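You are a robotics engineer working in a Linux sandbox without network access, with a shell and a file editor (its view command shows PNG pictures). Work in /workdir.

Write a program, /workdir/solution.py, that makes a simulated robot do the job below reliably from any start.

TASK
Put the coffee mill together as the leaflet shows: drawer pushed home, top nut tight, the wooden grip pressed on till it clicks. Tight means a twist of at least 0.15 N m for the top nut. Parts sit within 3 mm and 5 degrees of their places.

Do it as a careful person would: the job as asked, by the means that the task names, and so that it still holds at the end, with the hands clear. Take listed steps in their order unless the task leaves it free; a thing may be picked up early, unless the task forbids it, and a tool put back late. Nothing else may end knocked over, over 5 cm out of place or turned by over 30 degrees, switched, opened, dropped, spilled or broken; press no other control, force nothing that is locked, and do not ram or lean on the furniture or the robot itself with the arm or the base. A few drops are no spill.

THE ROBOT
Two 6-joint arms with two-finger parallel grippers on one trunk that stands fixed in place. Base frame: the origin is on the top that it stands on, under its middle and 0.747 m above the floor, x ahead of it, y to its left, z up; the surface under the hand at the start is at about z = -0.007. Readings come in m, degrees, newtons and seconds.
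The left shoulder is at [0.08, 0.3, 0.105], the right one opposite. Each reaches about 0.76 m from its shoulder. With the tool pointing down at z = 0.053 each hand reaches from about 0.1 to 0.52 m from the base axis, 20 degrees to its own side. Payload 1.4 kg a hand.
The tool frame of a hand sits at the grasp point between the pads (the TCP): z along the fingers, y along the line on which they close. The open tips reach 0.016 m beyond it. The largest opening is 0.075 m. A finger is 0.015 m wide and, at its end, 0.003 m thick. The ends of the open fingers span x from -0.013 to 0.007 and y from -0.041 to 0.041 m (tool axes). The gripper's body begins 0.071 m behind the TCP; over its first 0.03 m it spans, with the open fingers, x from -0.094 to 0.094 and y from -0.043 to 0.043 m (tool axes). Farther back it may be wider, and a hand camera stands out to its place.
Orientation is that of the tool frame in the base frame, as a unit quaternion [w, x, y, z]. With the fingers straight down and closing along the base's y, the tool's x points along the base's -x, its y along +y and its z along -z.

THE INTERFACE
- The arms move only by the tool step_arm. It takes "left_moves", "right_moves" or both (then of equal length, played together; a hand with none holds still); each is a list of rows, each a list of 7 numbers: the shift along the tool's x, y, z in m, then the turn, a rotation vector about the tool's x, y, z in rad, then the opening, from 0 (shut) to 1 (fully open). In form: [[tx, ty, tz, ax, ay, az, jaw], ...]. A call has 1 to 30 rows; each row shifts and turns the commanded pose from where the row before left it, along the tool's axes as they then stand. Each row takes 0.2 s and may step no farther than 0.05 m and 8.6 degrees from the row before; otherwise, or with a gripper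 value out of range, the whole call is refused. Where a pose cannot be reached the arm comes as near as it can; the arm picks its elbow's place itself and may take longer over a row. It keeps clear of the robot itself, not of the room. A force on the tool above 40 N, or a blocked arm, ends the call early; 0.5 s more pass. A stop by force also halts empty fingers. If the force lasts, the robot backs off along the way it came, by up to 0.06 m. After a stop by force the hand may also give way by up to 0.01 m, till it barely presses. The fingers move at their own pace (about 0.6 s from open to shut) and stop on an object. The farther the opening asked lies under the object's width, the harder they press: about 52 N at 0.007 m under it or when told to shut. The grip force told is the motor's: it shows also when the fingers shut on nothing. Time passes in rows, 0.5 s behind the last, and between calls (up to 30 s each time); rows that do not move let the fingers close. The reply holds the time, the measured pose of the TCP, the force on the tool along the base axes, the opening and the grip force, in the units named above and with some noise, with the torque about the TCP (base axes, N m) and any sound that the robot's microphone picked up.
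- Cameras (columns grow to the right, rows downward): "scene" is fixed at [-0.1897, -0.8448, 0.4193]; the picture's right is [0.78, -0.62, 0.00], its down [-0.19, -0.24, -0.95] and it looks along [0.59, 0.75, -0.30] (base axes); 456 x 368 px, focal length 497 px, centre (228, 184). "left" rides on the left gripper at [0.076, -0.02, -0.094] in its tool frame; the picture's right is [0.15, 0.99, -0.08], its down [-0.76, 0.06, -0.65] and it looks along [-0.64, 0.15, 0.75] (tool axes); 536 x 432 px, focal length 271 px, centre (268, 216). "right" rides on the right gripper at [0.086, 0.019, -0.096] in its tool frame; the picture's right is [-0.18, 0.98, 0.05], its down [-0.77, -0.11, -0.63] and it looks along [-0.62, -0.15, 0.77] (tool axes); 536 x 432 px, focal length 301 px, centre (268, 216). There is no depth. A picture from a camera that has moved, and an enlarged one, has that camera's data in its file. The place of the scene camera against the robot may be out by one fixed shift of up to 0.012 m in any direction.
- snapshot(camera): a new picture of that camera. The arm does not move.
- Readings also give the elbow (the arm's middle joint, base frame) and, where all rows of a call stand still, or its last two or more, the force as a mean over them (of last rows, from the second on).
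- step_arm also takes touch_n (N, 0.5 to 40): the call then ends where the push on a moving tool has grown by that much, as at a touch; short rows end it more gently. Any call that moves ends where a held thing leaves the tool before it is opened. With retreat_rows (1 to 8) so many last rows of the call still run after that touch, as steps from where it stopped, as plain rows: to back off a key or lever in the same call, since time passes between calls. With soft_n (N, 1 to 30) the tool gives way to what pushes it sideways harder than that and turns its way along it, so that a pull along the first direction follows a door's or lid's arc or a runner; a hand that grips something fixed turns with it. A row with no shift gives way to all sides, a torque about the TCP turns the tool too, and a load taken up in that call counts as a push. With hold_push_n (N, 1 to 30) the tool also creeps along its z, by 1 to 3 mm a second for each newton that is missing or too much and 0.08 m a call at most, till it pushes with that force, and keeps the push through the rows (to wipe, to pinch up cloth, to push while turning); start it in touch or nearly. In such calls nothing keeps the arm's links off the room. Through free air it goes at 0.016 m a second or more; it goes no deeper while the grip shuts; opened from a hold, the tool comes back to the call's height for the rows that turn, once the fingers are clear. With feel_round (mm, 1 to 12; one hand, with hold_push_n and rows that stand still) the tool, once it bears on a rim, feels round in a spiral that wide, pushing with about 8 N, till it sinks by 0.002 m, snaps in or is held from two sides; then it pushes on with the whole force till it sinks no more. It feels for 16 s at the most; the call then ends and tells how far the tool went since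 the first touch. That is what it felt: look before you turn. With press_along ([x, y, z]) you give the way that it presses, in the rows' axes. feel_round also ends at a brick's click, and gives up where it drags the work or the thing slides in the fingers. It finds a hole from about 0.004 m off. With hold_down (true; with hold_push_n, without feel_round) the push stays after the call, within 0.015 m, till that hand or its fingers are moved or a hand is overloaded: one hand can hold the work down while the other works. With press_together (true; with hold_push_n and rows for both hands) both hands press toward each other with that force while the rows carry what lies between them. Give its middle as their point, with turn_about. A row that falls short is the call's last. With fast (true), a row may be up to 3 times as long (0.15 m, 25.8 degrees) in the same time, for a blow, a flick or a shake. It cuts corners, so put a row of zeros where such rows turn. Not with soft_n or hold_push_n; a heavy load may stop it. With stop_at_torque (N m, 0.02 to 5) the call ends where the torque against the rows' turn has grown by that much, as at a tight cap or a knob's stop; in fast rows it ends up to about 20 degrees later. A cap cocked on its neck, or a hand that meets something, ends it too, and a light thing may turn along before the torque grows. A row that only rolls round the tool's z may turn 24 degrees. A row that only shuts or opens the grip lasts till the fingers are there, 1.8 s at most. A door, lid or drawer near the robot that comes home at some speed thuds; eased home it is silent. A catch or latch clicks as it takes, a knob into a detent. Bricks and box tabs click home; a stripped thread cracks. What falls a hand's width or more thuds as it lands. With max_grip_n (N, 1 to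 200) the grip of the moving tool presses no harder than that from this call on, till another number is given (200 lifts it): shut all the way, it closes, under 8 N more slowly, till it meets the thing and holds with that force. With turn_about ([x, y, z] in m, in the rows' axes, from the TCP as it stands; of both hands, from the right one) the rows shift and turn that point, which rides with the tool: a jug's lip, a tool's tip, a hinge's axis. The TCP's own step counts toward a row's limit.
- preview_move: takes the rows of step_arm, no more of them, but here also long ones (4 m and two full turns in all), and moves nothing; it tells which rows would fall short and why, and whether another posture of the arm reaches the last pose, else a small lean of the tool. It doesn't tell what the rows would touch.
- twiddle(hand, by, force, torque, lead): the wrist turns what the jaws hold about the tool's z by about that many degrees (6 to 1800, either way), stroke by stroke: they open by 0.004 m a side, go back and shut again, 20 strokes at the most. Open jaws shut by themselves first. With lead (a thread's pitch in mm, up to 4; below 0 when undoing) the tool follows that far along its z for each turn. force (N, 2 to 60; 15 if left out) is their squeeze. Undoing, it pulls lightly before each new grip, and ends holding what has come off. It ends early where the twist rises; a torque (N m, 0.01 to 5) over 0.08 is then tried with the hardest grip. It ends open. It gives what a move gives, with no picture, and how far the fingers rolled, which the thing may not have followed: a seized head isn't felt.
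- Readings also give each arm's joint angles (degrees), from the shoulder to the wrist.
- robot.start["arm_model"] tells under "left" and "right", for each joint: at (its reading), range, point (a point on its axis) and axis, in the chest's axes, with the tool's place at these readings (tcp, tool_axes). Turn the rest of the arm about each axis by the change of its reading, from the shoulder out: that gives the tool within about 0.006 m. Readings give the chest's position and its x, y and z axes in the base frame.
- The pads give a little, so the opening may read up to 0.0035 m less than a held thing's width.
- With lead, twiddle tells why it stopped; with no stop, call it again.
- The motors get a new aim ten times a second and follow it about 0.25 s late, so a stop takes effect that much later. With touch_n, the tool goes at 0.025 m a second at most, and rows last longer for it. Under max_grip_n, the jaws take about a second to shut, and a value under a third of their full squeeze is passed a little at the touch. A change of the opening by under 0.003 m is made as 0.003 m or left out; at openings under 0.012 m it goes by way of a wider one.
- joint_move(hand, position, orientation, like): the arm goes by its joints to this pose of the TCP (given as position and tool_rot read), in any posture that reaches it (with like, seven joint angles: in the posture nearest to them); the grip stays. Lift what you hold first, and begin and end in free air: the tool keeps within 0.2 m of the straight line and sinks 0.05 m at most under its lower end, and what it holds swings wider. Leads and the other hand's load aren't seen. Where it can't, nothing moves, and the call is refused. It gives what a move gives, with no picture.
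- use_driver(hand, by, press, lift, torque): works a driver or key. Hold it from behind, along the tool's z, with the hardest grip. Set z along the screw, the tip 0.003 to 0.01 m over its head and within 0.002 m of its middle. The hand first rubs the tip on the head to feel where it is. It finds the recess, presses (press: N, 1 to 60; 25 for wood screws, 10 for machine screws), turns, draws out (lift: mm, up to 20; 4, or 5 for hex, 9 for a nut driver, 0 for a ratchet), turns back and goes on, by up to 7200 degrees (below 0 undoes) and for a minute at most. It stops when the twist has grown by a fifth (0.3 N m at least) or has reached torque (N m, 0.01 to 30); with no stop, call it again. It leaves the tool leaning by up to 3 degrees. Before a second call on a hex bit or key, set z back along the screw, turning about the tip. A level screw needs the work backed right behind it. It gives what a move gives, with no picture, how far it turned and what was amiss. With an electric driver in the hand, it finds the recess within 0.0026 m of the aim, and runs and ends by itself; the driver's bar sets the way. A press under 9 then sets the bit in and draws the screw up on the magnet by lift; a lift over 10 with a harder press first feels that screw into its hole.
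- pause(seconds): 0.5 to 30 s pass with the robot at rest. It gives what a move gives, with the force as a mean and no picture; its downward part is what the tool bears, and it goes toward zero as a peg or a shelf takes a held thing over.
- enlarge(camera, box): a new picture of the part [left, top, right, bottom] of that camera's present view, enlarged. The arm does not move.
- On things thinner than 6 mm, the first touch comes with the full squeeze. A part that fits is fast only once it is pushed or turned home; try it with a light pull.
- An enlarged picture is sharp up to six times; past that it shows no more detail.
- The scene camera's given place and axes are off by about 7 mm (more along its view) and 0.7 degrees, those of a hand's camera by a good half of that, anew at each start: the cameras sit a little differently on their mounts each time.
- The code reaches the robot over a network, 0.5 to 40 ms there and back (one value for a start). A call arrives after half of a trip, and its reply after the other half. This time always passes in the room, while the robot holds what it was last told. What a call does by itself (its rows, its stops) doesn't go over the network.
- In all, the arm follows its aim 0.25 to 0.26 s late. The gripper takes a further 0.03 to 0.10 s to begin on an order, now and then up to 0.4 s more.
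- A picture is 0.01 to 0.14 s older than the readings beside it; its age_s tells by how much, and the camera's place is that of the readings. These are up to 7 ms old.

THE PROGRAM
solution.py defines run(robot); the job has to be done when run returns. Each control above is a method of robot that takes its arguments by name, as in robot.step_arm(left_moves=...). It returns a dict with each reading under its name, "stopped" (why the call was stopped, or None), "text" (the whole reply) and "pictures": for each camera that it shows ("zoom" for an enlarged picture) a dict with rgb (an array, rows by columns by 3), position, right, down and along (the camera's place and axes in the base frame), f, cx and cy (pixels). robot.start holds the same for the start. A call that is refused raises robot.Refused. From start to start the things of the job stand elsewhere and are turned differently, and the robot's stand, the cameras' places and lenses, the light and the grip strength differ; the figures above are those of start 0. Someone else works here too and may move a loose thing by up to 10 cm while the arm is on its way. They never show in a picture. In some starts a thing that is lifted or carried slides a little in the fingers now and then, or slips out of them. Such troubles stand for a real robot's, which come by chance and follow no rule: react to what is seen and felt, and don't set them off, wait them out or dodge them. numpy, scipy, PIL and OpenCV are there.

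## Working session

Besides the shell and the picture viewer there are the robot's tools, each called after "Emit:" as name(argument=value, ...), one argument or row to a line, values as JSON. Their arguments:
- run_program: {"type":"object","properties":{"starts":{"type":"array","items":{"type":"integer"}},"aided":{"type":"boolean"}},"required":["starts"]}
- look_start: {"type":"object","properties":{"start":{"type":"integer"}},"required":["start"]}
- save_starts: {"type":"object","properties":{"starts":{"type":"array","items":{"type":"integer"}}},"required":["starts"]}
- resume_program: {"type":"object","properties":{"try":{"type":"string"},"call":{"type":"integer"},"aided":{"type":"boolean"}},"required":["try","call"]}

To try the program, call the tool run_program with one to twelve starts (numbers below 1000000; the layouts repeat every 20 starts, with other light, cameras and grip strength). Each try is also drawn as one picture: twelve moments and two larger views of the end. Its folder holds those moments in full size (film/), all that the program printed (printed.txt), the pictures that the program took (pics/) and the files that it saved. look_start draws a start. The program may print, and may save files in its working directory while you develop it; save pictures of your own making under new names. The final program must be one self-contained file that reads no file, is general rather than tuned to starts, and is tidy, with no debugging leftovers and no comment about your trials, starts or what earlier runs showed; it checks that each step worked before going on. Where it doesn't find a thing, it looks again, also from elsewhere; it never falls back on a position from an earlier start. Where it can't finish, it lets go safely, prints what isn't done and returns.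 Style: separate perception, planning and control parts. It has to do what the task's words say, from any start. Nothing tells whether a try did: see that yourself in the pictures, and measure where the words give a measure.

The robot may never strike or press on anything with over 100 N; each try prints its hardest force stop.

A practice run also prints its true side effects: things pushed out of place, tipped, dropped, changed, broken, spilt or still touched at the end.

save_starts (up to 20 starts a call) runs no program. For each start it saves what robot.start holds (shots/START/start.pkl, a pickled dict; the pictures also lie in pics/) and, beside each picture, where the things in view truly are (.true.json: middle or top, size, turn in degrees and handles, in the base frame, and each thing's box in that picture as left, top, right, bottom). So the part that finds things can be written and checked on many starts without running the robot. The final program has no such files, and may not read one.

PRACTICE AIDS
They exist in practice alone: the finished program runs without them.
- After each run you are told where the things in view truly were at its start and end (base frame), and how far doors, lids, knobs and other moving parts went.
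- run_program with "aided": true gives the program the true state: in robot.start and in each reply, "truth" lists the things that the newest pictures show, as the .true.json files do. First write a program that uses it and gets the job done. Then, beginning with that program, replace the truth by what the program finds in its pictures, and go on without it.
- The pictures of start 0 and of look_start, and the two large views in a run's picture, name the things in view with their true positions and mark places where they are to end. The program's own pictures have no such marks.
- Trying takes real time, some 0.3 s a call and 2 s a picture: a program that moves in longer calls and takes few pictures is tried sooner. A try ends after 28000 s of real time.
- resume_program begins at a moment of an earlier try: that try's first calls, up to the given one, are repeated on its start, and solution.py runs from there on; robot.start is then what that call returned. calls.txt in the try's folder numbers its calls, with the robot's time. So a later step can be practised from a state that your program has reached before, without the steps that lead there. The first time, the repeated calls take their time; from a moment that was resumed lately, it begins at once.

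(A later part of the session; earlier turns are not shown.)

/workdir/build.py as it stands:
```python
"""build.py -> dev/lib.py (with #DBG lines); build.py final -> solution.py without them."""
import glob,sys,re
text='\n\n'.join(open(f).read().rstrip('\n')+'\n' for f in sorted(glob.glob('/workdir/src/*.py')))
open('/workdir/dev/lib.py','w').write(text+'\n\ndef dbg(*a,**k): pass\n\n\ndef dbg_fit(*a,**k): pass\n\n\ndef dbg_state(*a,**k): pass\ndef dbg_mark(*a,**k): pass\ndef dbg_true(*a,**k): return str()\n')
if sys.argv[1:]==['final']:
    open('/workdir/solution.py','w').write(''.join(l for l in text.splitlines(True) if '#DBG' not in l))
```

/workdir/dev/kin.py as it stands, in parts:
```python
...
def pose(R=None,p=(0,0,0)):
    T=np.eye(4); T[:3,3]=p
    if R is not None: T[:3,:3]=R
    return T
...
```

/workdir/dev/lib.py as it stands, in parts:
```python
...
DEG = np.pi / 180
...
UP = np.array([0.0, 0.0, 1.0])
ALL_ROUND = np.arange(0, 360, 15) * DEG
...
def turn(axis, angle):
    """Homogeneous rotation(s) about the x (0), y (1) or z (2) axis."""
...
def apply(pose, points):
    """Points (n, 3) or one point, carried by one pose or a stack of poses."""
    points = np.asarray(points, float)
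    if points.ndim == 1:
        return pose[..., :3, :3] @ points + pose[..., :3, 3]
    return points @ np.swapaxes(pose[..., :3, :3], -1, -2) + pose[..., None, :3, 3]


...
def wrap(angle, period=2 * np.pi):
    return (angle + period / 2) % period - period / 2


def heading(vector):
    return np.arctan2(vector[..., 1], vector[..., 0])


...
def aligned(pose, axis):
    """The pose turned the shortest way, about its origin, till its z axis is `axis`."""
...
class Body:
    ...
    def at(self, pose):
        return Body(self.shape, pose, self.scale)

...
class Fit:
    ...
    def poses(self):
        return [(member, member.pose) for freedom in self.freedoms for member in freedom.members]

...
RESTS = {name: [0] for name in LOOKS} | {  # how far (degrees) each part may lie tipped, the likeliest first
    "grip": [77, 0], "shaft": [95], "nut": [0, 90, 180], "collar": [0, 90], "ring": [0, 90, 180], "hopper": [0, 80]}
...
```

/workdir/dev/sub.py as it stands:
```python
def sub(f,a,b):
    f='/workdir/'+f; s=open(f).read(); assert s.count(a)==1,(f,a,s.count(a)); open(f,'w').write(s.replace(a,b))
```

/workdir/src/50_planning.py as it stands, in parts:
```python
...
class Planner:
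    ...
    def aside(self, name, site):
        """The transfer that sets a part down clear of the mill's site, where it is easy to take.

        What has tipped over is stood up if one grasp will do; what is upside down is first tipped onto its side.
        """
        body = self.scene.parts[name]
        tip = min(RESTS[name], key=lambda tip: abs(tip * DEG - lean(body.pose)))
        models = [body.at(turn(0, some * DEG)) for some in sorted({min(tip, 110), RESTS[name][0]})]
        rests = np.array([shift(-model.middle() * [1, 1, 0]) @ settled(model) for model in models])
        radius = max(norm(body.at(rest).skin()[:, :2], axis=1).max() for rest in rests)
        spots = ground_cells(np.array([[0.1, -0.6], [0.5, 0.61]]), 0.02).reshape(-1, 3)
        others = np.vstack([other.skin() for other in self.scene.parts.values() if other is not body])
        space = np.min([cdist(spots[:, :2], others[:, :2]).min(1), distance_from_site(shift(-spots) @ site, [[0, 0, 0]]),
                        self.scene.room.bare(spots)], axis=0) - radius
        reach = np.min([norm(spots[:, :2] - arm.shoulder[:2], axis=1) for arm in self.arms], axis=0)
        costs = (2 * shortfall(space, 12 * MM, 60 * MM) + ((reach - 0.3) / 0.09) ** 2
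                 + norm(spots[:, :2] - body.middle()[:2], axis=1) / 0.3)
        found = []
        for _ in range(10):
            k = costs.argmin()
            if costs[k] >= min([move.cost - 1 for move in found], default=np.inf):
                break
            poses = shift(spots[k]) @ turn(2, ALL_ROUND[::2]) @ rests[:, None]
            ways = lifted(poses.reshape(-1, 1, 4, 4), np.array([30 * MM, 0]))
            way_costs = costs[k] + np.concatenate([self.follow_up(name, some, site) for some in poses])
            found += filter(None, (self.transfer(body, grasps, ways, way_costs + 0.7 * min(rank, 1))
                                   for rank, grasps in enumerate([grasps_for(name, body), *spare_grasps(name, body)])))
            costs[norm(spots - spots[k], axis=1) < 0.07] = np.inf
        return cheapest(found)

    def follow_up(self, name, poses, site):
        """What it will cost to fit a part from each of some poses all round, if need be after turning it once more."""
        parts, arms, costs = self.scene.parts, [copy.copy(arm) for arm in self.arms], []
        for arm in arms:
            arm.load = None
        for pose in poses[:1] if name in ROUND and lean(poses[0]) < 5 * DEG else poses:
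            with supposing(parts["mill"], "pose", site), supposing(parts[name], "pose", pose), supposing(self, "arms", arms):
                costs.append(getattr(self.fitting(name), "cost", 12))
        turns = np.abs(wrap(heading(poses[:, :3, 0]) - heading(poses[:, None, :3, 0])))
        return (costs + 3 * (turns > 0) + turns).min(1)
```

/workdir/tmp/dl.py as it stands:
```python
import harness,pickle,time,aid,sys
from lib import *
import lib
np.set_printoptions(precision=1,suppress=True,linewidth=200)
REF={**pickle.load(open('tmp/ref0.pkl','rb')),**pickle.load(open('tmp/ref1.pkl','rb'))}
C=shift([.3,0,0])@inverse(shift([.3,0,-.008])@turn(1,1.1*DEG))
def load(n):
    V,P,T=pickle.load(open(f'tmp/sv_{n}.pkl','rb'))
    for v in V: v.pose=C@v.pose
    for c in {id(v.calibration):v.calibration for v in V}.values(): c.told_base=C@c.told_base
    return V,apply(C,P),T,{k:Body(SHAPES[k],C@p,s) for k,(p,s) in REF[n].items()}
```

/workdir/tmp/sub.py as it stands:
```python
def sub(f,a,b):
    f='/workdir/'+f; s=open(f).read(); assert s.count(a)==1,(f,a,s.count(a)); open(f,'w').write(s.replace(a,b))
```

```bash
cd /workdir && cat src/32_fit.py && cat dev/harness.py dev/t.py && cat st sm ev par
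```

```text
# ---------------------------------------------------------------------------
# Perception: fitting shape models to the edges in pictures
# ---------------------------------------------------------------------------

def spread(across, up, tip, yaw):
    """Standard deviations of a pose, from mm and degrees."""
    return np.array([across * MM, across * MM, up * MM, tip * DEG, tip * DEG, yaw * DEG])


def sample(image, pixels):
    """The image's values at (rows, columns, 2) pixel positions; zero outside it."""
    return cv2.remap(image, pixels.astype(np.float32), None, cv2.INTER_LINEAR)


def gradients(view):
    """The picture's gradient tensor (xx, xy, yy) over brightness and colour, in units of its grain."""
    if "gradients" not in view.cache:
        red, green, blue = np.log(view.rgb.astype(np.float32) + 25).transpose(2, 0, 1)
        tensor = 0
        for channel, blur, floor in (((red + green + blue) / 3, 0.8, 0.0045), (red - blue, 1.1, 0.003),
                                     (green - (red + blue) / 2, 1.1, 0.002)):
            smooth = cv2.GaussianBlur(channel, (0, 0), blur)
            dx, dy = (cv2.Scharr(smooth, cv2.CV_32F, k, 1 - k, scale=1 / 32) for k in (1, 0))
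            grain = max(1.3 * float(np.percentile(np.hypot(dx, dy)[::3, ::3], 30)), floor)
            tensor = tensor + np.dstack([dx * dx, dx * dy, dy * dy]) / grain ** 2
        view.cache["gradients"] = tensor
    return view.cache["gradients"]


def edge_strength(view, pixels, normals):
    """How clearly the picture changes across, and not along, an edge."""
    xx, xy, yy = sample(gradients(view), pixels).transpose(2, 0, 1)
    nx, ny = normals.T[:, :, None].astype(np.float32)
    across = np.maximum(xx * nx * nx + 2 * xy * nx * ny + yy * ny * ny, 0)
    return np.maximum(np.sqrt(across) - 1.5 * np.sqrt(np.maximum(xx + yy - across, 0)) - 1, 0)


@dataclass
class Outline:
    """The visible edge samples of one body in one picture."""
    rows: np.ndarray
    points: np.ndarray
    pixels: np.ndarray
    normals: np.ndarray
    slopes: np.ndarray  # pixels along the normal per metre that the point moves
    weights: np.ndarray


def outline(body, view, blockers=(), limit=400):
    edges = body.shape.edges
    sight = apply(inverse(body.pose), view.pose[:3, 3]) / body.scale - edges[:, :3]
    first, second = (np.einsum("ij,ij->i", edges[:, k:k + 3], sight) > 0 for k in (6, 9))
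    rows = np.flatnonzero((first != second) | (first & second & (edges[:, 12] > 0)))
    edges, rim = edges[rows], (first != second)[rows]
    outward = unit(edges[:, 6:9] + edges[:, 9:12])
    sideways = unit(np.cross(edges[:, 3:6], sight[rows]))
    outward[rim] = (sideways * np.sign((sideways * outward).sum(1, keepdims=True)))[rim]
    points = apply(body.pose, (edges[:, :3] + edges[:, 13:] * outward) * body.scale)
    pixels, depth = view.project(points)
    keep = np.flatnonzero(view.contains(pixels, 3) & (depth > 0.02))
    keep = keep[::1 + len(keep) // (2 * limit)]
    for blocker in (body, *(b for b in blockers if b is not body)):
        probes = points[keep] + 0.3 * MM * outward[keep] @ body.pose[:3, :3].T
        keep = keep[~blocker.hides(probes, view.pose[:3, 3])]
    points, pixels = points[keep], pixels[keep]
    ahead, _ = view.project(points + 1e-4 * edges[keep, 3:6] @ body.pose[:3, :3].T)
    normals = unit(ahead - pixels)[:, ::-1] * [1, -1]
    local = np.c_[normals * view.f, -((pixels - view.centre) * normals).sum(1)] / depth[keep, None]
    weights = np.where(rim, 1.0, np.where(edges[:, 13] > 0, 0.15, 0.7))[keep]
    return Outline(rows[keep], points, pixels, normals, local @ view.pose[:3, :3].T, weights)


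@dataclass(eq=False)
class Freedom:
    """Bodies or views that may move together, about a pivot, within a spread (base axes)."""
    members: list
    spread: np.ndarray
    pivot: np.ndarray = None

    def __post_init__(self):
        self.pivot = np.array(self.members[0].pose[:3, 3] if self.pivot is None else self.pivot)

    def move(self, twist):
        motion = about(self.pivot, from_twist(twist))
        self.pivot = self.pivot + twist[:3]
        for member in self.members:
            member.pose = motion @ member.pose


def camera_freedoms(views):
    return [Freedom([view], spread(1.2, 1.2, 0.2, 0.2)) for view in views]


class Fit:
    """Moves bodies and cameras within their freedoms till the models' edges lie on the pictures'."""

    def __init__(self, bodies, views, freedoms, blockers=(), scale_spread=0.0):
        self.bodies, self.views, self.freedoms = bodies, views, freedoms
        self.blockers = [blocker for blocker in blockers if blocker not in bodies]
        self.spread = np.concatenate([f.spread for f in freedoms] + [[scale_spread]])
        self.state = np.zeros(len(self.spread))  # in units of the spread
        self.random = np.random.default_rng(0)

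    def poses(self):
        return [(member, member.pose) for freedom in self.freedoms for member in freedom.members]

    def run(self, search=True):
        if search:
            self.measure(None)
            self.move(self.search())
        for tolerances in ((4, 3, 2, 2), (1.5, 1, 1, 1)):
            self.measure(3 * tolerances[0])
            self.move(self.settle(tolerances))
        return self

    def measure(self, reach):
        """Reads the edge strength along each sample's normal, and how each freedom moves the sample."""
        self.outlines, slopes = [], []
        for view in self.views:
            for body in self.bodies:
                line = outline(body, view, self.bodies + self.blockers + view.gripper() + view.others)
                columns = [np.c_[line.slopes, np.cross(line.points - f.pivot, line.slopes)]
                           * ((body in f.members) - (view in f.members)) for f in self.freedoms]
                growth = (line.slopes * (line.points - body.pose[:3, 3])).sum(1, keepdims=True)
                if len(line.points):
                    self.outlines.append((body, view, line))
                    slopes.append(np.hstack(columns + [growth]) * self.spread)
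        if not slopes:
            raise Trouble("the thing looked for isn't in view")
        self.slopes = np.vstack(slopes)
        self.weights = np.concatenate([line.weights for _, _, line in self.outlines])
        per_metre = np.concatenate([norm(line.slopes, axis=1) for _, _, line in self.outlines])
        self.blur = np.hypot(0.6, 0.17 * MM * per_metre)  # pixels by which a right match may be off
        wanted = 2.7 * np.percentile(norm(self.slopes, axis=1), 90) if reach is None else reach * self.blur.max()
        self.reach = int(np.clip(wanted, 4, 110))
        steps = np.arange(-self.reach, self.reach + 1)[:, None]
        self.strength = np.vstack([edge_strength(view, line.pixels[:, None] + steps * line.normals[:, None],
                                                 line.normals) for _, view, line in self.outlines])

    def search(self):
        """A particle search over all freedoms, from coarse to fine."""
        pick = np.sort(self.random.permutation(len(self.slopes))[:450])
        slopes, strength = self.slopes[pick].astype(np.float32), self.strength[pick]
        merit = strength / (strength + 3) * self.weights[pick, None].astype(np.float32)
        blur = self.blur[pick]
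        values, axes = np.linalg.eigh((slopes / blur[:, None]).T @ (slopes / blur[:, None]) / len(pick))
        particles = self.random.normal(size=(900, len(self.state))) * self.random.uniform(0.2, 1.3, (900, 1))
        start = (np.arange(len(pick)) * merit.shape[1]).astype(np.int32)
        for width in np.geomspace(max(0.45 * np.sqrt(values.sum()), 1.5), 1.2, 9):
            field_ = np.zeros_like(merit)
            sizes = np.round(width * blur).astype(int)
            for size in np.unique(sizes):
                wide = ndimage.maximum_filter1d(merit[sizes == size], size + 1, axis=1)
                field_[sizes == size] = ndimage.uniform_filter1d(wide, 2 * size + 1, axis=1)
            field_[:, [0, -1]] = field_.mean(1, keepdims=True)
            at = np.clip(particles.astype(np.float32) @ slopes.T + (self.reach + 0.5), 0, 2 * self.reach)
            score = 160 * field_.ravel()[at.astype(np.int32) + start].mean(1) - 0.5 * (particles ** 2).sum(1)
            best = particles[np.argsort(-score)[:40]]
            jitter = np.minimum(0.35, 0.45 * width / np.sqrt(np.maximum(values, 1e-9)))
            noise = self.random.normal(size=(560, len(jitter))) * self.random.uniform(0.2, 1, (560, 1)) * jitter
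            particles = np.vstack([best, best[(40 * self.random.random(560) ** 2).astype(int)] + noise @ axes.T])
            particles -= particles @ axes[:, values < 1e-3] @ axes[:, values < 1e-3].T
        return best[0]

    def settle(self, tolerances):
        """Robust least squares on the nearest clear edge of each sample."""
        left, here, right = self.strength[:, :-2], self.strength[:, 1:-1], self.strength[:, 2:]
        merit = np.where((here > left) & (here >= right), here / (here + 3), 0)
        offsets = np.arange(1 - self.reach, self.reach) + np.clip(
            0.5 * (right - left) / np.maximum(2 * here - left - right, 1e-6), -0.5, 0.5)
        rows, step = np.arange(len(merit)), np.zeros(len(self.state))
        for tolerance in tolerances:
            miss = (offsets - (self.slopes @ step)[:, None]) / (tolerance * self.blur[:, None])
            likely = merit / (1 + 0.5 * miss ** 2) ** 2
            best = likely.argmax(1)
            weight = 0.5 * self.weights * likely[rows, best] / (tolerance * self.blur) ** 2
            step = np.linalg.solve(self.slopes.T * weight @ self.slopes + np.eye(len(step)),
                                   self.slopes.T @ (weight * offsets[rows, best]) - self.state)
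        self.misses = offsets[rows, best] - self.slopes @ step
        self.hits = np.minimum(2 * merit[rows, best], 1) * (np.abs(self.misses) < 1.6 * self.blur)
        return step

    def move(self, step):
        self.state += step
        change = step * self.spread
        for k, freedom in enumerate(self.freedoms):
            freedom.move(change[6 * k:6 * k + 6])
        for body in self.bodies:
            body.scale *= 1 + change[-1]

    def tally(self, body=None, where=None):
        """How many of a body's edge samples are confirmed, and how many are in view; `where` picks by x, y, z (mm)."""
        chosen = np.concatenate([np.full(len(line.rows), body in (None, owner))
                                 & (where is None or where(*(owner.shape.edges[line.rows, :3] / MM).T))
                                 for owner, _, line in self.outlines])
        return (self.hits * self.weights)[chosen].sum(), self.weights[chosen].sum()

    def support(self, body=None, where=None):
        """The share of a body's visible edges that the pictures confirm."""
        confirmed, visible = self.tally(body, where)
        return confirmed / (visible + 4)


def restore(poses):
    for thing, pose in poses:
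        thing.pose = pose


def best_fit(bodies, views, freedoms, blockers, least, yaws=(), where=None):
    """Fits ever more loosely till the bodies are well confirmed; None, with nothing moved, if the first one never is.

    It is the first freedom that is loosened and, for several bodies, the second. With `yaws`, the first is also
    tried turned by each of them, and the edges picked by `where` decide.
    """
    best, best_score, best_poses = None, -np.inf, []
    for slacks in [(1, 1), (2.5, 1), (6, 1)] + [(1, 5)] * (len(bodies) > 1):
        for yaw in yaws if len(yaws) and max(slacks) < 5 else [0]:
            own = [replace(freedom, spread=freedom.spread * slack)
                   for freedom, slack in zip(freedoms, itertools.chain(slacks, itertools.repeat(1)))]
            fit = Fit(bodies, views, own, blockers)
            own[0].move(np.r_[0, 0, 0, yaw * bodies[0].pose[:3, 2]])
            score = fit.run().support() + fit.support(bodies[0]) + 2 * fit.support(bodies[0], where) - 0.03 * max(slacks)
            if score > best_score:
                best, best_score, best_poses = fit, score, fit.poses()
            restore(fit.before)
        if best.support(bodies[0]) > least + 0.2 and best.support() > 0.5:
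            break
    dbg_fit(best)  #DBG
    if best.support(bodies[0]) < least:
        return None
    restore(best_poses)
    return best
"""dev only: logging, overlays, checkpoints"""
import sys,os,pickle,time,traceback,copy,glob
import lib,draw,aid
from lib import *
np.set_printoptions(precision=1,suppress=True,linewidth=200)
P=None; LOG=None
class Proxy:
    def __init__(s,robot,n=0): s.r=robot; s.n=n; s.start=robot.start; s.Refused=robot.Refused; s.truth={}; s.t=0; s.last=robot.start; s.note(robot.start)
    def note(s,r):
        s.t=r.get('t',s.t)
        for t in r.get('truth',[]):
            o=s.truth.get(t['name'])
            if o and LOG and t['name'] in aid.NAMES.values() and o['foot_top_z'][0]<.012 and abs(t['foot_top_z'][0]-o['foot_top_z'][0])<.0015 and abs(t['foot_top_z'][0]-s.truth.get('mill body',t)['foot_top_z'][0])<.002 and norm(np.subtract(t['centre'],o['centre']))>.012: dbg('MOVED',t['name'],o['centre'],t['centre'],o['yaw'],t['yaw'])
            elif o and LOG and t['name'] in aid.NAMES.values() and t['name'] not in BUSY and o['foot_top_z'][0]<.012 and (norm(np.subtract(t['centre'],o['centre']))>.0025 or abs(wrap(t['yaw']-o['yaw'],360))>4): dbg('NUDGED',t['name'],'%.0fmm %.0fdeg'%(norm(np.subtract(t['centre'],o['centre']))/MM,wrap(t['yaw']-o['yaw'],360)))
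            s.truth[t['name'] if t['name'] not in('tube cap','leaflet') else (t['name'],*np.round(t['centre'],2))]=t
    def __getattr__(s,name):
        if name.startswith('__'): raise AttributeError(name)
        def f(**k):
            s.n+=1
            r=getattr(s.r,name)(**k); s.note(r); s.last=r
            odd=[l for l in r['text'].split('\n') if l.strip() and not l.startswith(('t:','left_','right_','chest','truth','left joints allow','right joints allow'))]
            if name not in('snapshot','enlarge') and odd and odd!=['Done.']: dbg('TEXT',' | '.join(odd)[:400],level=2)
            return r
        return f
NFIT=[0]; KEEP=os.environ.get('KEEP',1)
def fmt(x): return '%.2f'%x if isinstance(x,(float,np.floating)) else str(x)
BUSY=[]
def dbg(*a,level=1):
    if a[0]=='take': BUSY[:]=[aid.NAMES[a[1]]]
    line='%d %.0fs '%(P.n,P.t)+' '.join(map(fmt,a))
    LOG.write(line+'\n'); LOG.flush()
    if level<1: print(line)
def dbg_state(rig,paths):
    for arm,p in paths.items():
        r=rig.reply; T=arm.tool
        dbg('  ',arm.side[0],'at',T[:3,3]/MM,'miss',(T[:3,3]-arm.pose_at(p[-1])[:3,3])/MM,'dq',(arm.q-p[-1])/DEG,''.join('-0+'[int(s)+1] for s in arm.sense),'F',np.array(r[arm.side+'_ft_force']),'gap %.1f'%(arm.gap/MM),level=3)
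def name_of(b): return next((n for n,s in SHAPES.items() if s is b.shape),'x')
def dbg_fit(fit):
    NFIT[0]+=1; tag='f%04d_%d_%s'%(P.n,NFIT[0],'_'.join(name_of(b) for b in fit.bodies[:2]))
    dbg('fit',tag,' '.join('%s %.2f'%(name_of(b),fit.support(b)) for b in fit.bodies),'|',*[(fit.state*fit.spread)[6*k:6*k+6]/[MM,MM,MM,DEG,DEG,DEG] for k in range(min(4,len(fit.freedoms)))],level=2)
    if len(fit.views)<=5:
        cv2.imwrite(tag+'.jpg',draw.pack([draw.overlay(fit,v) for v in fit.views],1700)[...,::-1],[cv2.IMWRITE_JPEG_QUALITY,90])
class Pk(pickle.Pickler):
    def persistent_id(s,o):
        if isinstance(o,Proxy): return 'robot'
        if isinstance(o,Shape): return next((n for n,x in SHAPES.items() if x is o),None)
class Un(pickle.Unpickler):
    def persistent_load(s,i): return P if i=='robot' else SHAPES[i]
def _vs(self): return {**self.__dict__,'cache':{}}
lib.View.__getstate__=_vs
def dbg_mark(job,name):
    if not isinstance(name,str):
        job.volume=name; Pk(open('vol_%04d.pkl'%P.n,'wb')).dump((job,P.truth,{})); del job.volume; return
    dbg('MARK',name,level=1); job.count=getattr(job,'count',-1)+1 if job.title==name else 0; job.title=name
    Pk(open('ck_%04d.pkl'%P.n,'wb')).dump((job,P.truth,{k:v for k,v in P.start.items()}))
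def rel(name,ref='mill'):
    """true pose of a part against the mill, from the truth (mm, deg)"""
    if not P.truth: return ''
    t,m=P.truth[aid.NAMES[name]],P.truth[aid.NAMES[ref]]; M=aid.truth_body(ref,m,m['size'][2]/.103)
    return 'TRUE %s c=%s yaw %.0f tilt %.0f z %s'%(name,apply(inverse(M.pose),t['centre'])/MM,wrap(t['yaw']-m['yaw'],360),t.get('tilt',0),(np.array(t['foot_top_z'])-m['foot_top_z'][0])/MM)
def begin(robot,resume=None):
    global P,LOG
    P=Proxy(robot,resume[1] if resume else 0); LOG=open('log.txt','w')
    lib.dbg,lib.dbg_fit,lib.dbg_state,lib.dbg_mark,lib.dbg_true=dbg,dbg_fit,dbg_state,dbg_mark,rel
    if not hasattr(lib,'_patched'): draw.patch(lib); lib._patched=1
    if resume:
        job,P.truth,P.start=Un(open(glob.glob('/workdir/runs/%03d*/ck_%04d.pkl'%resume if isinstance(resume[0],int) else '/workdir/runs/%s/ck_%04d.pkl'%resume)[0],'rb')).load()
        return P,job
    return P,None
import harness as H, lib, traceback, time
from lib import *
from harness import dbg,dbg_mark,rel
def start(robot,resume=None): return H.begin(robot,resume)
def dropper(drops):
    enter=Handler.enter
    def f(s,arm,way,opening=None):
        name=s.scene.name_of(arm.load) if arm.load is not None else None
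        if name not in drops: return enter(s,arm,way,opening)
        share=drops.pop(name); route=s.planner.route(arm,arm.joints_at(way[0]))
        path=np.vstack([paced(a,b,.9) for a,b in itertools.pairwise([arm.q,*route])]); k=int(share*len(path)); path=path[:k+3]
        rows=arm.rows(arm.aims_along(path))
        for r in rows[-4:]: r[6]=min(1,(arm.gap+.012)/.075)
        for i in range(0,len(rows),30): s.rig.reply=s.rig.robot.step_arm(**{arm.side+'_moves':rows[i:i+30]})
        arm.update(s.rig.reply); dbg('TEXT dropped',name,arm.load.pose[:3,3]/MM); s.rig.set_gap(arm,0)
        raise Trouble('dropped')
    Handler.enter=f
def full(robot,resume=None,until=None,attempts=None,drops=None):
    if drops: dropper(dict(drops))
    P,job=H.begin(robot,resume); t0=time.time()
    if attempts: lib.ATTEMPTS=attempts
    try:
        if job is None: job=Assembly(P); job.survey(); job.title=job.steps()[0][0]
        for a in job.arms: a.anchored=getattr(a,'anchored',False)
        job.planner.whim=0; job.scene.fallen=getattr(job.scene,'fallen',job.scene.lost-{'mill','holder'})
        steps=job.steps(); k=[s[0] for s in steps].index(job.title)
        if resume and job.count: job.recover()
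        for s in steps[k:]:
            if until and until in s[0]: job.title=s[0]; dbg_mark(job,s[0]); return
            job.attempt(*s)
        job.finish(); print('DONE')
    except Trouble as e: print('GAVE UP',job.title,e)
    except Exception: print(traceback.format_exc()[-900:])
    finally: print(P.n,'calls %.0fs'%(time.time()-t0))
#!/bin/bash
# st "ARGS": dev stub
cat > /workdir/solution.py <<EOF
import sys; sys.path.insert(0,'/workdir/dev')
from t import *
def run(robot): full(robot,$1)
EOF
#!/usr/bin/env python3
"""compact summary of runs: sm 038 [start...]"""
import sys,glob,re
for d in sorted(glob.glob('/workdir/runs/%s*'%sys.argv[1].replace('_','_start'))):
    out=[];low=[];F=[]
    for l in open(d+'/log.txt'):
        w=l.replace('[',' ').replace(']',' ').split()
        if len(w)<3: continue
        k=w[2]
        if k=='take': out.append('\n %s %s%s %.1f'%(w[0],w[3],w[4][0].upper(),float(w[5])))
        elif k=='out': out.append('o%.0f'%float(w[3]))
        elif k=='seat': out.append('s%.1f'%float(w[5]))
        elif k=='placed': out.append('P(%s)'%' '.join(w[4:7]))
        elif k=='TROUBLE': out.append('!!%s %s'%(w[0],' '.join(w[3:])[:70]))
        elif k=='MOVED': out.append('<%s MOVED %s>'%(w[0],' '.join(w[3:]).replace(',','')))
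        elif k=='NUDGED': out.append('<%s %s>'%(w[0],' '.join(w[4:])))
        elif k=='TEXT' and 'stopped' not in l: out.append('{%s}'%' '.join(w[3:])[-70:])
        elif k=='flats': out.append('flats %.0f'%((float(w[3])-float(w[w.index('yaw')+1])+30)%60-30) if 'yaw' in w else '')
        elif k=='stroke': out.append(('\n strokes ' if w[3]=='1' else '')+'%d'%round(100*float(w[4])))
        elif k=='hard': out.append(('|' if w[3]=='1' else '')+'h%d'%round(100*float(w[4])))
        elif k=='squeeze': out.append('q%s:%.1f'%(w[3],float(w[4])))
        elif k=='fit' and float(w[5])<.5: low.append('%s:%s %s'%(w[0],w[4],w[5]))
    print(d[-12:],' '.join(out)); print(' low',', '.join(low[:14]))
#!/bin/bash
# ev RUN [FROM] [TO] [extra pattern]: main events
awk -v n=${2:-0} -v m=${3:-99999} '$1>=n && $1<=m' $(ls -d /workdir/runs/${1/_/_start}* | head -1)/log.txt | grep -E "^[0-9]+ [0-9]+s (out|MARK|TROUBLE|take|site|MOVED|TEXT|seat|gate|placed|flats|stroke|hard|squeeze|search${4:+|$4}) " | sed -E 's/  */ /g; s/\[ /[/g; s/ \]/]/g; s/ [0-9]+s / /; s/([ [-])0\.([0-9])/\1.\2/g; s/-?0\.([] ])/0\1/g; s/(take [a-z]+ [a-z]+ [0-9.]+).*/\1/' | cut -c1-${W:-200}
#!/bin/bash
# par script : runs it on layouts 0-9 and 10-19 side by side
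export OMP_NUM_THREADS=1 OPENBLAS_NUM_THREADS=1
./py $1 $(seq 0 9) > tmp/o0 2>&1 & ./py $1 $(seq 10 19) > tmp/o1 2>&1; wait; cat tmp/o0 tmp/o1
```

```bash
cd /workdir && cat > tmp/e.py <<'EOF'
from sub import sub
f='src/50_planning.py'
sub(f,'''        models = [body.at(turn(0, some * DEG)) for some in sorted({min(tip, 110), RESTS[name][0]})]
''','''        axes = apply(turn(2, heading(body.pose[:3, 2])) @ turn(1, np.unique([min(tip, 110), RESTS[name][0]]) * DEG), UP)
        models = [body.at(aligned(body.pose, axis)) for axis in axes]
''')
sub(f,'''        turns = np.abs(wrap(heading(poses[:, :3, 0]) - heading(poses[:, None, :3, 0])))
''','''        turns = np.abs(wrap(ALL_ROUND[::2] - ALL_ROUND[::2, None]))
''')
EOF
./py tmp/e.py && python3 build.py && time ./par tmp/p3.py
```

```text
0 >rin:L0.9 >mil:R0.7 @30,0,-120 >dra:L2.2 dra:L0.0 (l1.4) sha:R0.0 >rin:L3.0 rin:R2.5 hop:L0.0 lid:L0.3 col:R0.3 cra:R0.8 nut:R0.3 (r1.2)94 gri:R0.2 (r0.2) 46s
1 >gri:R2.1 >dra:L2.7 >mil:R0.5 @29,-2,-120 dra:L0.0 (l1.6) sha:R0.0 rin:R2.2 hop:L0.0 lid:L0.4 col:R2.9 cra:R0.3 nut:R0.3 (r0.9)91 gri:R0.0 (l0.2) 6s
2 >dra:L2.8 >mil:R0.5 @30,-2,-60 dra:R0.0 (r1.7) sha:R0.0 rin:R2.5 hop:L0.0 lid:L0.3 col:L0.3 cra:R0.3 nut:R0.3 (r0.8)93 gri:R1.6 (r0.0) 7s
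3 >lid:R1.9 >col:L1.2 >mil:L0.8 @30,0,-120 >dra:L1.4 dra:L0.2 (l1.4) sha:R0.0 rin:R2.8 hop:L0.1 lid:L0.3 col:L0.3 cra:R0.3 nut:R0.3 (r1.3)94 gri:R0.6 (r0.2) 8s
4 >dra:L1.8 >mil:R0.5 @27,-3,-60 dra:R0.6 (r1.4) sha:R0.0 rin:R2.5 hop:L0.1 lid:L0.9 col:R0.3 cra:R0.3 nut:R0.3 (r0.8)98 gri:R1.3 (r0.1) 5s
5 >mil:R0.8 @29,-2,-120 >dra:L2.8 dra:L0.0 (l1.6) sha:R0.3 rin:R2.2 hop:L0.0 lid:L0.3 col:R0.3 cra:R0.3 nut:R0.3 (r0.9)91 gri:L3.0 (l0.3) 4s
6 >dra:L4.5 >mil:R0.7 @26,3,180 dra:L0.0 (l1.5) sha:R0.0 rin:R2.9 hop:L0.0 lid:L0.3 col:R0.3 cra:R0.3 nut:R0.3 (l0.8)-86 gri:R2.7 (r0.5) 6s
7 >gri:R1.7 >mil:R0.7 @27,-3,0 >dra:L2.1 dra:R0.5 (r1.6) sha:R0.4 rin:L2.3 hop:L0.0 lid:L0.6 col:R1.8 cra:R0.5 nut:L0.3 (r0.7)97 gri:R0.0 (l0.6) 6s
8 >lid:R1.7 >dra:R4.3 >mil:R0.3 @26,-3,0 dra:R0.0 (r1.5) sha:R0.0 rin:R2.7 hop:L0.0 lid:R0.3 col:R0.2 cra:R0.3 nut:R0.3 (r0.7)95 gri:R1.0 (l0.7) 5s
9 >cra:R2.4 >mil:L0.5 @32,0,-60 >dra:L5.2 dra:R0.6 (r1.6) sha:R0.0 rin:R2.8 hop:L0.2 lid:L0.3 col:R0.3 cra:R0.3 nut:R0.3 (l1.5)-86 gri:R2.2 (r0.2) 5s
10 >rin:R0.6 >dra:L4.0 >mil:L0.5 @26,3,0 dra:R1.5 (r1.5) sha:R0.0 rin:R1.7 hop:L0.0 lid:R0.5 col:R0.3 cra:R0.3 nut:R0.3 (l0.8)-87 gri:R1.5 (r0.5) 13s
11 >mil:R2.9 @29,0,-60 >dra:L8.0 dra:R0.0 (r1.6) sha:R0.2 rin:R2.4 hop:L0.0 lid:L0.3 col:R0.3 cra:R1.8 nut:R0.3 (r1.0)102 gri:R3.2 (r0.0) 6s
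12 >col:R2.3 >dra:L3.1 >mil:R0.5 @30,-2,-120 dra:L0.2 (l1.5) sha:R0.0 rin:R2.4 hop:L0.2 lid:L0.3 col:L0.3 cra:R0.3 nut:R0.3 (r1.2)93 gri:R2.1 (l0.0) 11s
13 >dra:L2.5 >mil:R0.9 @30,0,-60 dra:R0.5 (r1.5) sha:R0.0 rin:R2.6 hop:L0.0 lid:L0.3 col:R0.3 cra:R0.4 nut:R0.3 (r1.2)94 gri:R2.0 (r0.1) 5s
14 >nut:L1.0 >mil:L0.6 @29,2,-120 dra:L0.2 (l1.6) sha:R0.0 >rin:R2.8 rin:R2.2 hop:L1.5 lid:L0.3 col:R0.3 cra:R0.3 nut:L0.3 (l1.1)-81 gri:R0.2 (r0.4) 29s
15 >lid:L2.0 >mil:R0.5 @33,0,-165 >dra:R2.8 dra:L0.2 (l1.4) sha:R0.0 rin:R3.4 hop:L0.2 lid:L0.3 col:L0.3 >cra:R2.1 cra:R0.3 nut:R0.3 (r1.4)97 >gri:R1.0 gri:R0.3 (l0.0) 6s
16 >gri:R2.1 >rin:R1.6 >mil:L0.8 @26,-4,165 >dra:L3.4 dra:L0.0 (l1.4) sha:L0.2 rin:L3.1 hop:L0.1 lid:L0.3 col:R0.3 cra:R0.3 nut:L0.3 (r0.9)95 gri:R0.0 (r0.7) 9s
17 >rin:L1.4 >dra:R3.4 >mil:L0.5 @29,0,-60 dra:R0.2 (r1.4) sha:R0.0 rin:L3.4 hop:L0.1 lid:L0.3 col:R0.4 cra:R0.9 nut:R0.3 (r1.0)101 gri:R0.5 (r0.0) 9s
18 >gri:R1.3 >mil:L0.7 @30,0,-60 dra:R0.4 (r1.6) sha:R0.0 >rin:R3.7 rin:R2.0 hop:L0.4 lid:L0.3 col:R0.8 cra:R0.3 nut:R0.3 (r1.0)93 gri:R0.2 (r0.2) 54s
19 >cra:L2.1 >dra:R6.3 >mil:L0.8 @29,2,-120 dra:L1.4 (l1.4) sha:R0.0 rin:R2.2 hop:L0.0 lid:L0.3 col:R3.8 cra:R0.3 nut:R0.4 (l1.1)-91 gri:R0.3 (r0.3) 6s
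real	2m29.331s
user	3m58.426s
sys	0m2.037s
```

```bash
cd /workdir && ./st "attempts=7" && df -h /workdir | tail -1 && du -sh runs
```

```text
/dev/vda        252G   12G   70G  15% /
9.0G	runs
```

Emit:
run_program(
  starts=[113,114,115,116,117,118],
  aided=true,
)

```text
start 113: the program ran to its end; ended at 1879 s after 1181 calls; force stops 0; side effects: none; picture: runs/043_start113/film.png
truly, at the start (base frame, m): mill body middle [0.425, -0.062, 0.042], turned 22.0 degrees; mill drawer middle [0.187, 0.066, 0.008], turned -143.0 degrees; burr shaft middle [0.396, -0.202, 0.066], turned 97.0 degrees; ring burr middle [0.26, -0.251, 0.001], turned 138.0 degrees; copper hopper middle [0.386, 0.25, 0.021], turned -112.0 degrees; hopper lid middle [0.423, 0.128, 0.002], turned -89.0 degrees; thrust collar middle [0.468, -0.23, -0.004], turned -72.0 degrees; crank middle [0.509, -0.321, 0.005], turned -75.0 degrees; top nut middle [0.331, -0.14, 0.0], turned 98.0 degrees; crank grip middle [0.373, -0.287, 0.003], turned -26.0 degrees; tube cap middle [0.431, 0.322, -0.001], turned -46.0 degrees; tube cap middle [0.368, 0.334, -0.001], turned -55.0 degrees; burr holder middle [0.396, -0.202, 0.003], turned -93.0 degrees; tube cap middle [0.501, 0.369, -0.001], turned -82.0 degrees; tube cap middle [0.267, 0.305, -0.001], turned -135.0 degrees; tube cap middle [0.443, 0.438, -0.001], turned -81.0 degrees
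truly, at the end (base frame, m): mill body middle [0.307, 0.0, 0.042], turned -60.0 degrees; mill drawer middle [0.296, -0.006, 0.02], turned -60.0 degrees; copper hopper middle [0.306, 0.0, 0.111], turned -172.0 degrees; hopper lid middle [0.306, 0.0, 0.146], turned -44.0 degrees; thrust collar middle [0.306, 0.0, 0.163], turned 55.0 degrees; crank middle [0.297, 0.04, 0.181], turned 103.0 degrees; top nut middle [0.306, 0.001, 0.188], turned -56.0 degrees; crank grip middle [0.323, 0.099, 0.003], turned -135.0 degrees; tube cap middle [0.267, 0.305, -0.001], turned -135.0 degrees; tube cap middle [0.368, 0.334, -0.001], turned -55.0 degrees; tube cap middle [0.226, 0.403, -0.001], turned -53.0 degrees; tube cap middle [0.341, 0.444, -0.001], turned -75.0 degrees; tube cap middle [0.431, 0.322, -0.001], turned -46.0 degrees; burr holder middle [0.397, -0.202, 0.003], turned -93.0 degrees; tube cap middle [0.443, 0.438, -0.001], turned -81.0 degrees; tube cap middle [0.501, 0.369, -0.001], turned -82.0 degrees
To put the nut on: the nut doesn't show in the hand as it should.
To tighten the nut: the crank isn't where it was.
To tighten the nut: the nut isn't where it was.
To put the grip on: the grip has shifted.
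To put the grip on: the grip isn't where it was.
To put the grip on: the grip isn't where it was.
To put the grip on: the grip isn't where it was.
To put the grip on: neither arm can get at it.
To put the grip on: neither arm can get at it.
To put the grip on: neither arm can get at it.
GAVE UP put the grip on it didn't work in 7 attempts
1181 calls 2333s

start 114: the program ran to its end; ended at 1565 s after 1004 calls; force stops 0; side effects: none; picture: runs/043_start114/film.png
truly, at the start (base frame, m): mill body middle [0.363, 0.01, 0.047], turned 169.0 degrees; mill drawer middle [0.484, 0.148, 0.014], turned -36.0 degrees; burr shaft middle [0.44, -0.214, 0.072], turned -36.0 degrees; ring burr middle [0.364, -0.12, 0.007], turned 111.0 degrees; copper hopper middle [0.643, 0.245, 0.027], turned 121.0 degrees; hopper lid middle [0.3, 0.183, 0.007], turned -39.0 degrees; thrust collar middle [0.436, -0.13, 0.002], turned -178.0 degrees; crank middle [0.251, -0.182, 0.01], turned 93.0 degrees; top nut middle [0.258, 0.003, 0.005], turned 70.0 degrees; crank grip middle [0.339, -0.304, 0.008], turned -110.0 degrees; tube cap middle [0.425, 0.349, 0.005], turned -112.0 degrees; burr holder middle [0.44, -0.214, 0.009], turned -85.0 degrees; tube cap middle [0.495, 0.331, 0.005], turned -55.0 degrees; tube cap middle [0.299, 0.393, 0.005], turned -121.0 degrees; tube cap middle [0.411, 0.453, 0.005], turned -97.0 degrees; tube cap middle [0.569, 0.352, 0.005], turned -64.0 degrees
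truly, at the end (base frame, m): mill body middle [0.295, 0.017, 0.047], turned -121.0 degrees; mill drawer middle [0.283, 0.024, 0.025], turned -121.0 degrees; copper hopper middle [0.294, 0.017, 0.116], turned 111.0 degrees; hopper lid middle [0.293, 0.017, 0.151], turned 29.0 degrees; thrust collar middle [0.293, 0.017, 0.167], turned -90.0 degrees; crank middle [0.299, -0.023, 0.186], turned -82.0 degrees; top nut middle [0.293, 0.017, 0.193], turned -106.0 degrees; crank grip middle [0.305, -0.063, 0.198], turned -97.0 degrees; tube cap middle [0.299, 0.393, 0.005], turned -121.0 degrees; tube cap middle [0.425, 0.349, 0.005], turned -112.0 degrees; tube cap middle [0.411, 0.453, 0.005], turned -97.0 degrees; burr holder middle [0.443, -0.213, 0.009], turned -86.0 degrees; tube cap middle [0.374, 0.506, 0.005], turned -116.0 degrees; tube cap middle [0.495, 0.331, 0.005], turned -55.0 degrees; tube cap middle [0.488, 0.456, 0.005], turned -84.0 degrees; tube cap middle [0.569, 0.352, 0.005], turned -64.0 degrees
To put the drawer in: the drawer isn't where it was.
To tighten the nut: an arm was stopped in row 15 (right hand): the held thing left the tool; the commanded pose is now the measured one.
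To tighten the nut: an arm was stopped in row 13 (left hand): the held thing left the tool; the commanded pose is now the measured one.
To tighten the nut: an arm was stopped in row 14 (right hand): the held thing left the tool; the commanded pose is now the measured one.
DONE
1004 calls 2112s

start 115: the program ran to its end; ended at 1288 s after 895 calls; force stops 1, the hardest at 41 N; side effects: none; picture: runs/043_start115/film.png
truly, at the start (base frame, m): mill body middle [0.333, -0.074, 0.046], turned -100.0 degrees; burr shaft middle [0.284, -0.215, 0.07], turned 90.0 degrees; ring burr middle [0.417, -0.314, 0.004], turned 89.0 degrees; copper hopper middle [0.406, 0.192, 0.024], turned 138.0 degrees; hopper lid middle [0.319, 0.104, 0.005], turned -96.0 degrees; crank middle [0.173, -0.273, 0.007], turned 21.0 degrees; top nut middle [0.375, -0.177, 0.003], turned -96.0 degrees; crank grip middle [0.256, -0.315, 0.006], turned 19.0 degrees; tube cap middle [0.342, 0.332, 0.002], turned -74.0 degrees; tube cap middle [0.382, 0.385, 0.002], turned -84.0 degrees; tube cap middle [0.482, 0.34, 0.002], turned -68.0 degrees; burr holder middle [0.284, -0.215, 0.006], turned -109.0 degrees; tube cap middle [0.436, 0.44, 0.002], turned -112.0 degrees; tube cap middle [0.339, 0.437, 0.002], turned -109.0 degrees; leaflet middle [0.574, -0.073, 0.131], turned -96.0 degrees; scrap tray middle [0.305, -0.605, 0.012], turned -95.0 degrees
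truly, at the end (base frame, m): mill body middle [0.312, 0.004, 0.046], turned -164.0 degrees; mill drawer middle [0.308, 0.018, 0.023], turned -165.0 degrees; copper hopper middle [0.313, 0.005, 0.115], turned 71.0 degrees; hopper lid middle [0.313, 0.004, 0.151], turned 46.0 degrees; thrust collar middle [0.313, 0.004, 0.168], turned -103.0 degrees; crank middle [0.326, -0.036, 0.187], turned -72.0 degrees; top nut middle [0.313, 0.003, 0.194], turned 116.0 degrees; crank grip middle [0.339, -0.075, 0.199], turned -52.0 degrees; tube cap middle [0.223, 0.325, 0.002], turned -132.0 degrees; tube cap middle [0.342, 0.332, 0.002], turned -74.0 degrees; burr holder middle [0.286, -0.214, 0.006], turned -108.0 degrees; tube cap middle [0.231, 0.429, 0.002], turned -119.0 degrees; tube cap middle [0.382, 0.385, 0.002], turned -84.0 degrees; tube cap middle [0.339, 0.437, 0.002], turned -109.0 degrees; tube cap middle [0.436, 0.44, 0.002], turned -112.0 degrees; tube cap middle [0.482, 0.34, 0.002], turned -68.0 degrees
To put the drawer in: an arm was stopped in row 26 (left hand): the force on the tool passed its limit at 41 N (the readings are from after the stop); the commanded pose is now the measured one.
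To put the drawer in: the mill has shifted.
To put the grip on: the grip has shifted.
DONE
895 calls 1857s

start 116: the program ran to its end; ended at 1946 s after 1221 calls; force stops 0; side effects: cm nut is still touched; picture: runs/043_start116/film.png
truly, at the start (base frame, m): mill body middle [0.365, 0.199, 0.047], turned 83.0 degrees; mill drawer middle [0.188, 0.179, 0.013], turned 0.0 degrees; ring burr middle [0.328, 0.019, 0.006], turned -151.0 degrees; copper hopper middle [0.211, 0.361, 0.026], turned -69.0 degrees; hopper lid middle [0.369, 0.324, 0.007], turned -161.0 degrees; thrust collar middle [0.382, -0.123, 0.001], turned -64.0 degrees; crank middle [0.351, -0.225, 0.009], turned 172.0 degrees; top nut middle [0.204, 0.082, 0.005], turned -16.0 degrees; scrap tray middle [0.451, -0.458, 0.014], turned -125.0 degrees; tube cap middle [0.389, 0.495, 0.004], turned -80.0 degrees; tube cap middle [0.308, 0.493, 0.004], turned -102.0 degrees; leaflet middle [0.575, 0.068, 0.119], turned -86.0 degrees; tube cap middle [0.414, 0.605, 0.004], turned -134.0 degrees; water filter middle [0.282, -0.687, 0.094], turned -30.0 degrees
truly, at the end (base frame, m): mill body middle [0.253, -0.043, 0.047], turned 164.0 degrees; copper hopper middle [0.252, -0.042, 0.117], turned -83.0 degrees; hopper lid middle [0.252, -0.042, 0.153], turned -148.0 degrees; thrust collar middle [0.252, -0.042, 0.17], turned -93.0 degrees; crank middle [0.248, 0.0, 0.189], turned 94.0 degrees; top nut middle [0.251, -0.041, 0.196], turned 21.0 degrees; crank grip middle [0.239, -0.181, 0.008], turned 38.0 degrees; burr holder middle [0.408, 0.033, 0.008], turned -80.0 degrees; leaflet middle [0.575, 0.068, 0.119], turned -86.0 degrees
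To tighten the nut: the crank isn't where it was.
To tighten the nut: an arm was stopped in row 12 (left hand): the held thing left the tool; the commanded pose is now the measured one.
To tighten the nut: an arm was stopped in row 13 (right hand): the held thing left the tool; the commanded pose is now the measured one.
To tighten the nut: an arm was stopped in row 12 (left hand): the held thing left the tool; the commanded pose is now the measured one.
To tighten the nut: an arm was stopped in row 12 (right hand): the held thing left the tool; the commanded pose is now the measured one.
To tighten the nut: an arm was stopped in row 11 (left hand): the held thing left the tool; the commanded pose is now the measured one.
To tighten the nut: an arm was stopped in row 14 (right hand): the held thing left the tool; the commanded pose is now the measured one.
GAVE UP tighten the nut it didn't work in 7 attempts
1221 calls 2759s

start 117: the program ran to its end; ended at 1065 s after 750 calls; force stops 0; side effects: none; picture: runs/043_start117/film.png
truly, at the start (base frame, m): mill body middle [0.405, 0.039, 0.051], turned -12.0 degrees; burr shaft middle [0.446, -0.152, 0.076], turned 141.0 degrees; ring burr middle [0.249, -0.005, 0.009], turned -43.0 degrees; copper hopper middle [0.231, 0.19, 0.029], turned -103.0 degrees; hopper lid middle [0.372, 0.242, 0.009], turned 4.0 degrees; thrust collar middle [0.302, -0.112, 0.003], turned -164.0 degrees; crank middle [0.525, -0.336, 0.012], turned -84.0 degrees; top nut middle [0.386, -0.297, 0.007], turned -78.0 degrees; crank grip middle [0.295, -0.184, 0.011], turned 167.0 degrees; tube cap middle [0.359, 0.36, 0.007], turned -142.0 degrees; tube cap middle [0.472, 0.355, 0.007], turned -79.0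 degrees; tube cap middle [0.367, 0.429, 0.007], turned -41.0 degrees; tube cap middle [0.3, 0.398, 0.007], turned -152.0 degrees; burr holder middle [0.446, -0.152, 0.011], turned -97.0 degrees; tube cap middle [0.484, 0.441, 0.007], turned -119.0 degrees; tube cap middle [0.548, 0.398, 0.007], turned -122.0 degrees
truly, at the end (base frame, m): mill body middle [0.293, 0.003, 0.051], turned -61.0 degrees; mill drawer middle [0.281, -0.004, 0.028], turned -62.0 degrees; burr shaft middle [0.292, 0.002, 0.13], turned 179.0 degrees; copper hopper middle [0.291, 0.002, 0.121], turned -145.0 degrees; hopper lid middle [0.291, 0.002, 0.158], turned -41.0 degrees; thrust collar middle [0.291, 0.002, 0.174], turned 122.0 degrees; crank middle [0.334, 0.001, 0.191], turned 0.0 degrees; top nut middle [0.292, 0.001, 0.206], turned 73.0 degrees; crank grip middle [0.295, -0.184, 0.011], turned 167.0 degrees; tube cap middle [0.359, 0.36, 0.007], turned -142.0 degrees; tube cap middle [0.3, 0.398, 0.007], turned -152.0 degrees; tube cap middle [0.367, 0.429, 0.007], turned -41.0 degrees; tube cap middle [0.472, 0.355, 0.007], turned -79.0 degrees; tube cap middle [0.398, 0.486, 0.007], turned -131.0 degrees; tube cap middle [0.484, 0.441, 0.007], turned -119.0 degrees; burr holder middle [0.447, -0.151, 0.011], turned -96.0 degrees
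To tighten the nut: a pose is out of the right arm's reach.
To tighten the nut: a pose is out of the right arm's reach.
To tighten the nut: a pose is out of the right arm's reach.
To tighten the nut: a pose is out of the right arm's reach.
To tighten the nut: a pose is out of the right arm's reach.
To tighten the nut: a pose is out of the right arm's reach.
To tighten the nut: a pose is out of the right arm's reach.
GAVE UP tighten the nut it didn't work in 7 attempts
750 calls 1059s

start 118: the program ran to its end; ended at 1989 s after 1257 calls; force stops 0; side effects: none; picture: runs/043_start118/film.png
truly, at the start (base frame, m): mill body middle [0.393, 0.045, 0.045], turned 43.0 degrees; mill drawer middle [0.223, 0.158, 0.011], turned -17.0 degrees; burr shaft middle [0.433, -0.167, 0.069], turned -64.0 degrees; ring burr middle [0.42, -0.093, 0.004], turned 32.0 degrees; copper hopper middle [0.55, 0.294, 0.024], turned 156.0 degrees; hopper lid middle [0.396, 0.246, 0.005], turned 45.0 degrees; thrust collar middle [0.509, -0.369, -0.001], turned 96.0 degrees; crank middle [0.379, -0.371, 0.007], turned 42.0 degrees; top nut middle [0.343, -0.256, 0.003], turned -28.0 degrees; crank grip middle [0.294, -0.108, 0.006], turned -170.0 degrees; tube cap middle [0.445, 0.338, 0.002], turned -60.0 degrees; tube cap middle [0.344, 0.356, 0.002], turned -111.0 degrees; tube cap middle [0.293, 0.323, 0.002], turned -124.0 degrees; tube cap middle [0.392, 0.424, 0.002], turned -84.0 degrees; burr holder middle [0.433, -0.167, 0.006], turned -110.0 degrees; tube cap middle [0.506, 0.385, 0.002], turned -91.0 degrees
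truly, at the end (base frame, m): mill body middle [0.296, 0.001, 0.045], turned -60.0 degrees; mill drawer middle [0.285, -0.006, 0.022], turned -61.0 degrees; copper hopper middle [0.295, 0.001, 0.112], turned 68.0 degrees; hopper lid middle [0.296, 0.001, 0.148], turned -18.0 degrees; thrust collar middle [0.296, 0.001, 0.164], turned -173.0 degrees; crank middle [0.287, 0.04, 0.182], turned 104.0 degrees; top nut middle [0.296, 0.002, 0.189], turned -89.0 degrees; crank grip middle [0.42, -0.316, 0.007], turned -113.0 degrees; burr holder middle [0.436, -0.166, 0.006], turned -110.0 degrees; leaflet middle [0.635, -0.039, 0.133], turned -89.0 degrees
To put the grip on: the grip isn't where it was.
To put the grip on: the grip isn't where it was.
To put the grip on: the grip isn't where it was.
To put the grip on: the grip isn't where it was.
To put the grip on: the grip isn't where it was.
To put the grip on: the grip isn't where it was.
To put the grip on: the grip isn't where it was.
GAVE UP put the grip on it didn't work in 7 attempts
1257 calls 2353s
```

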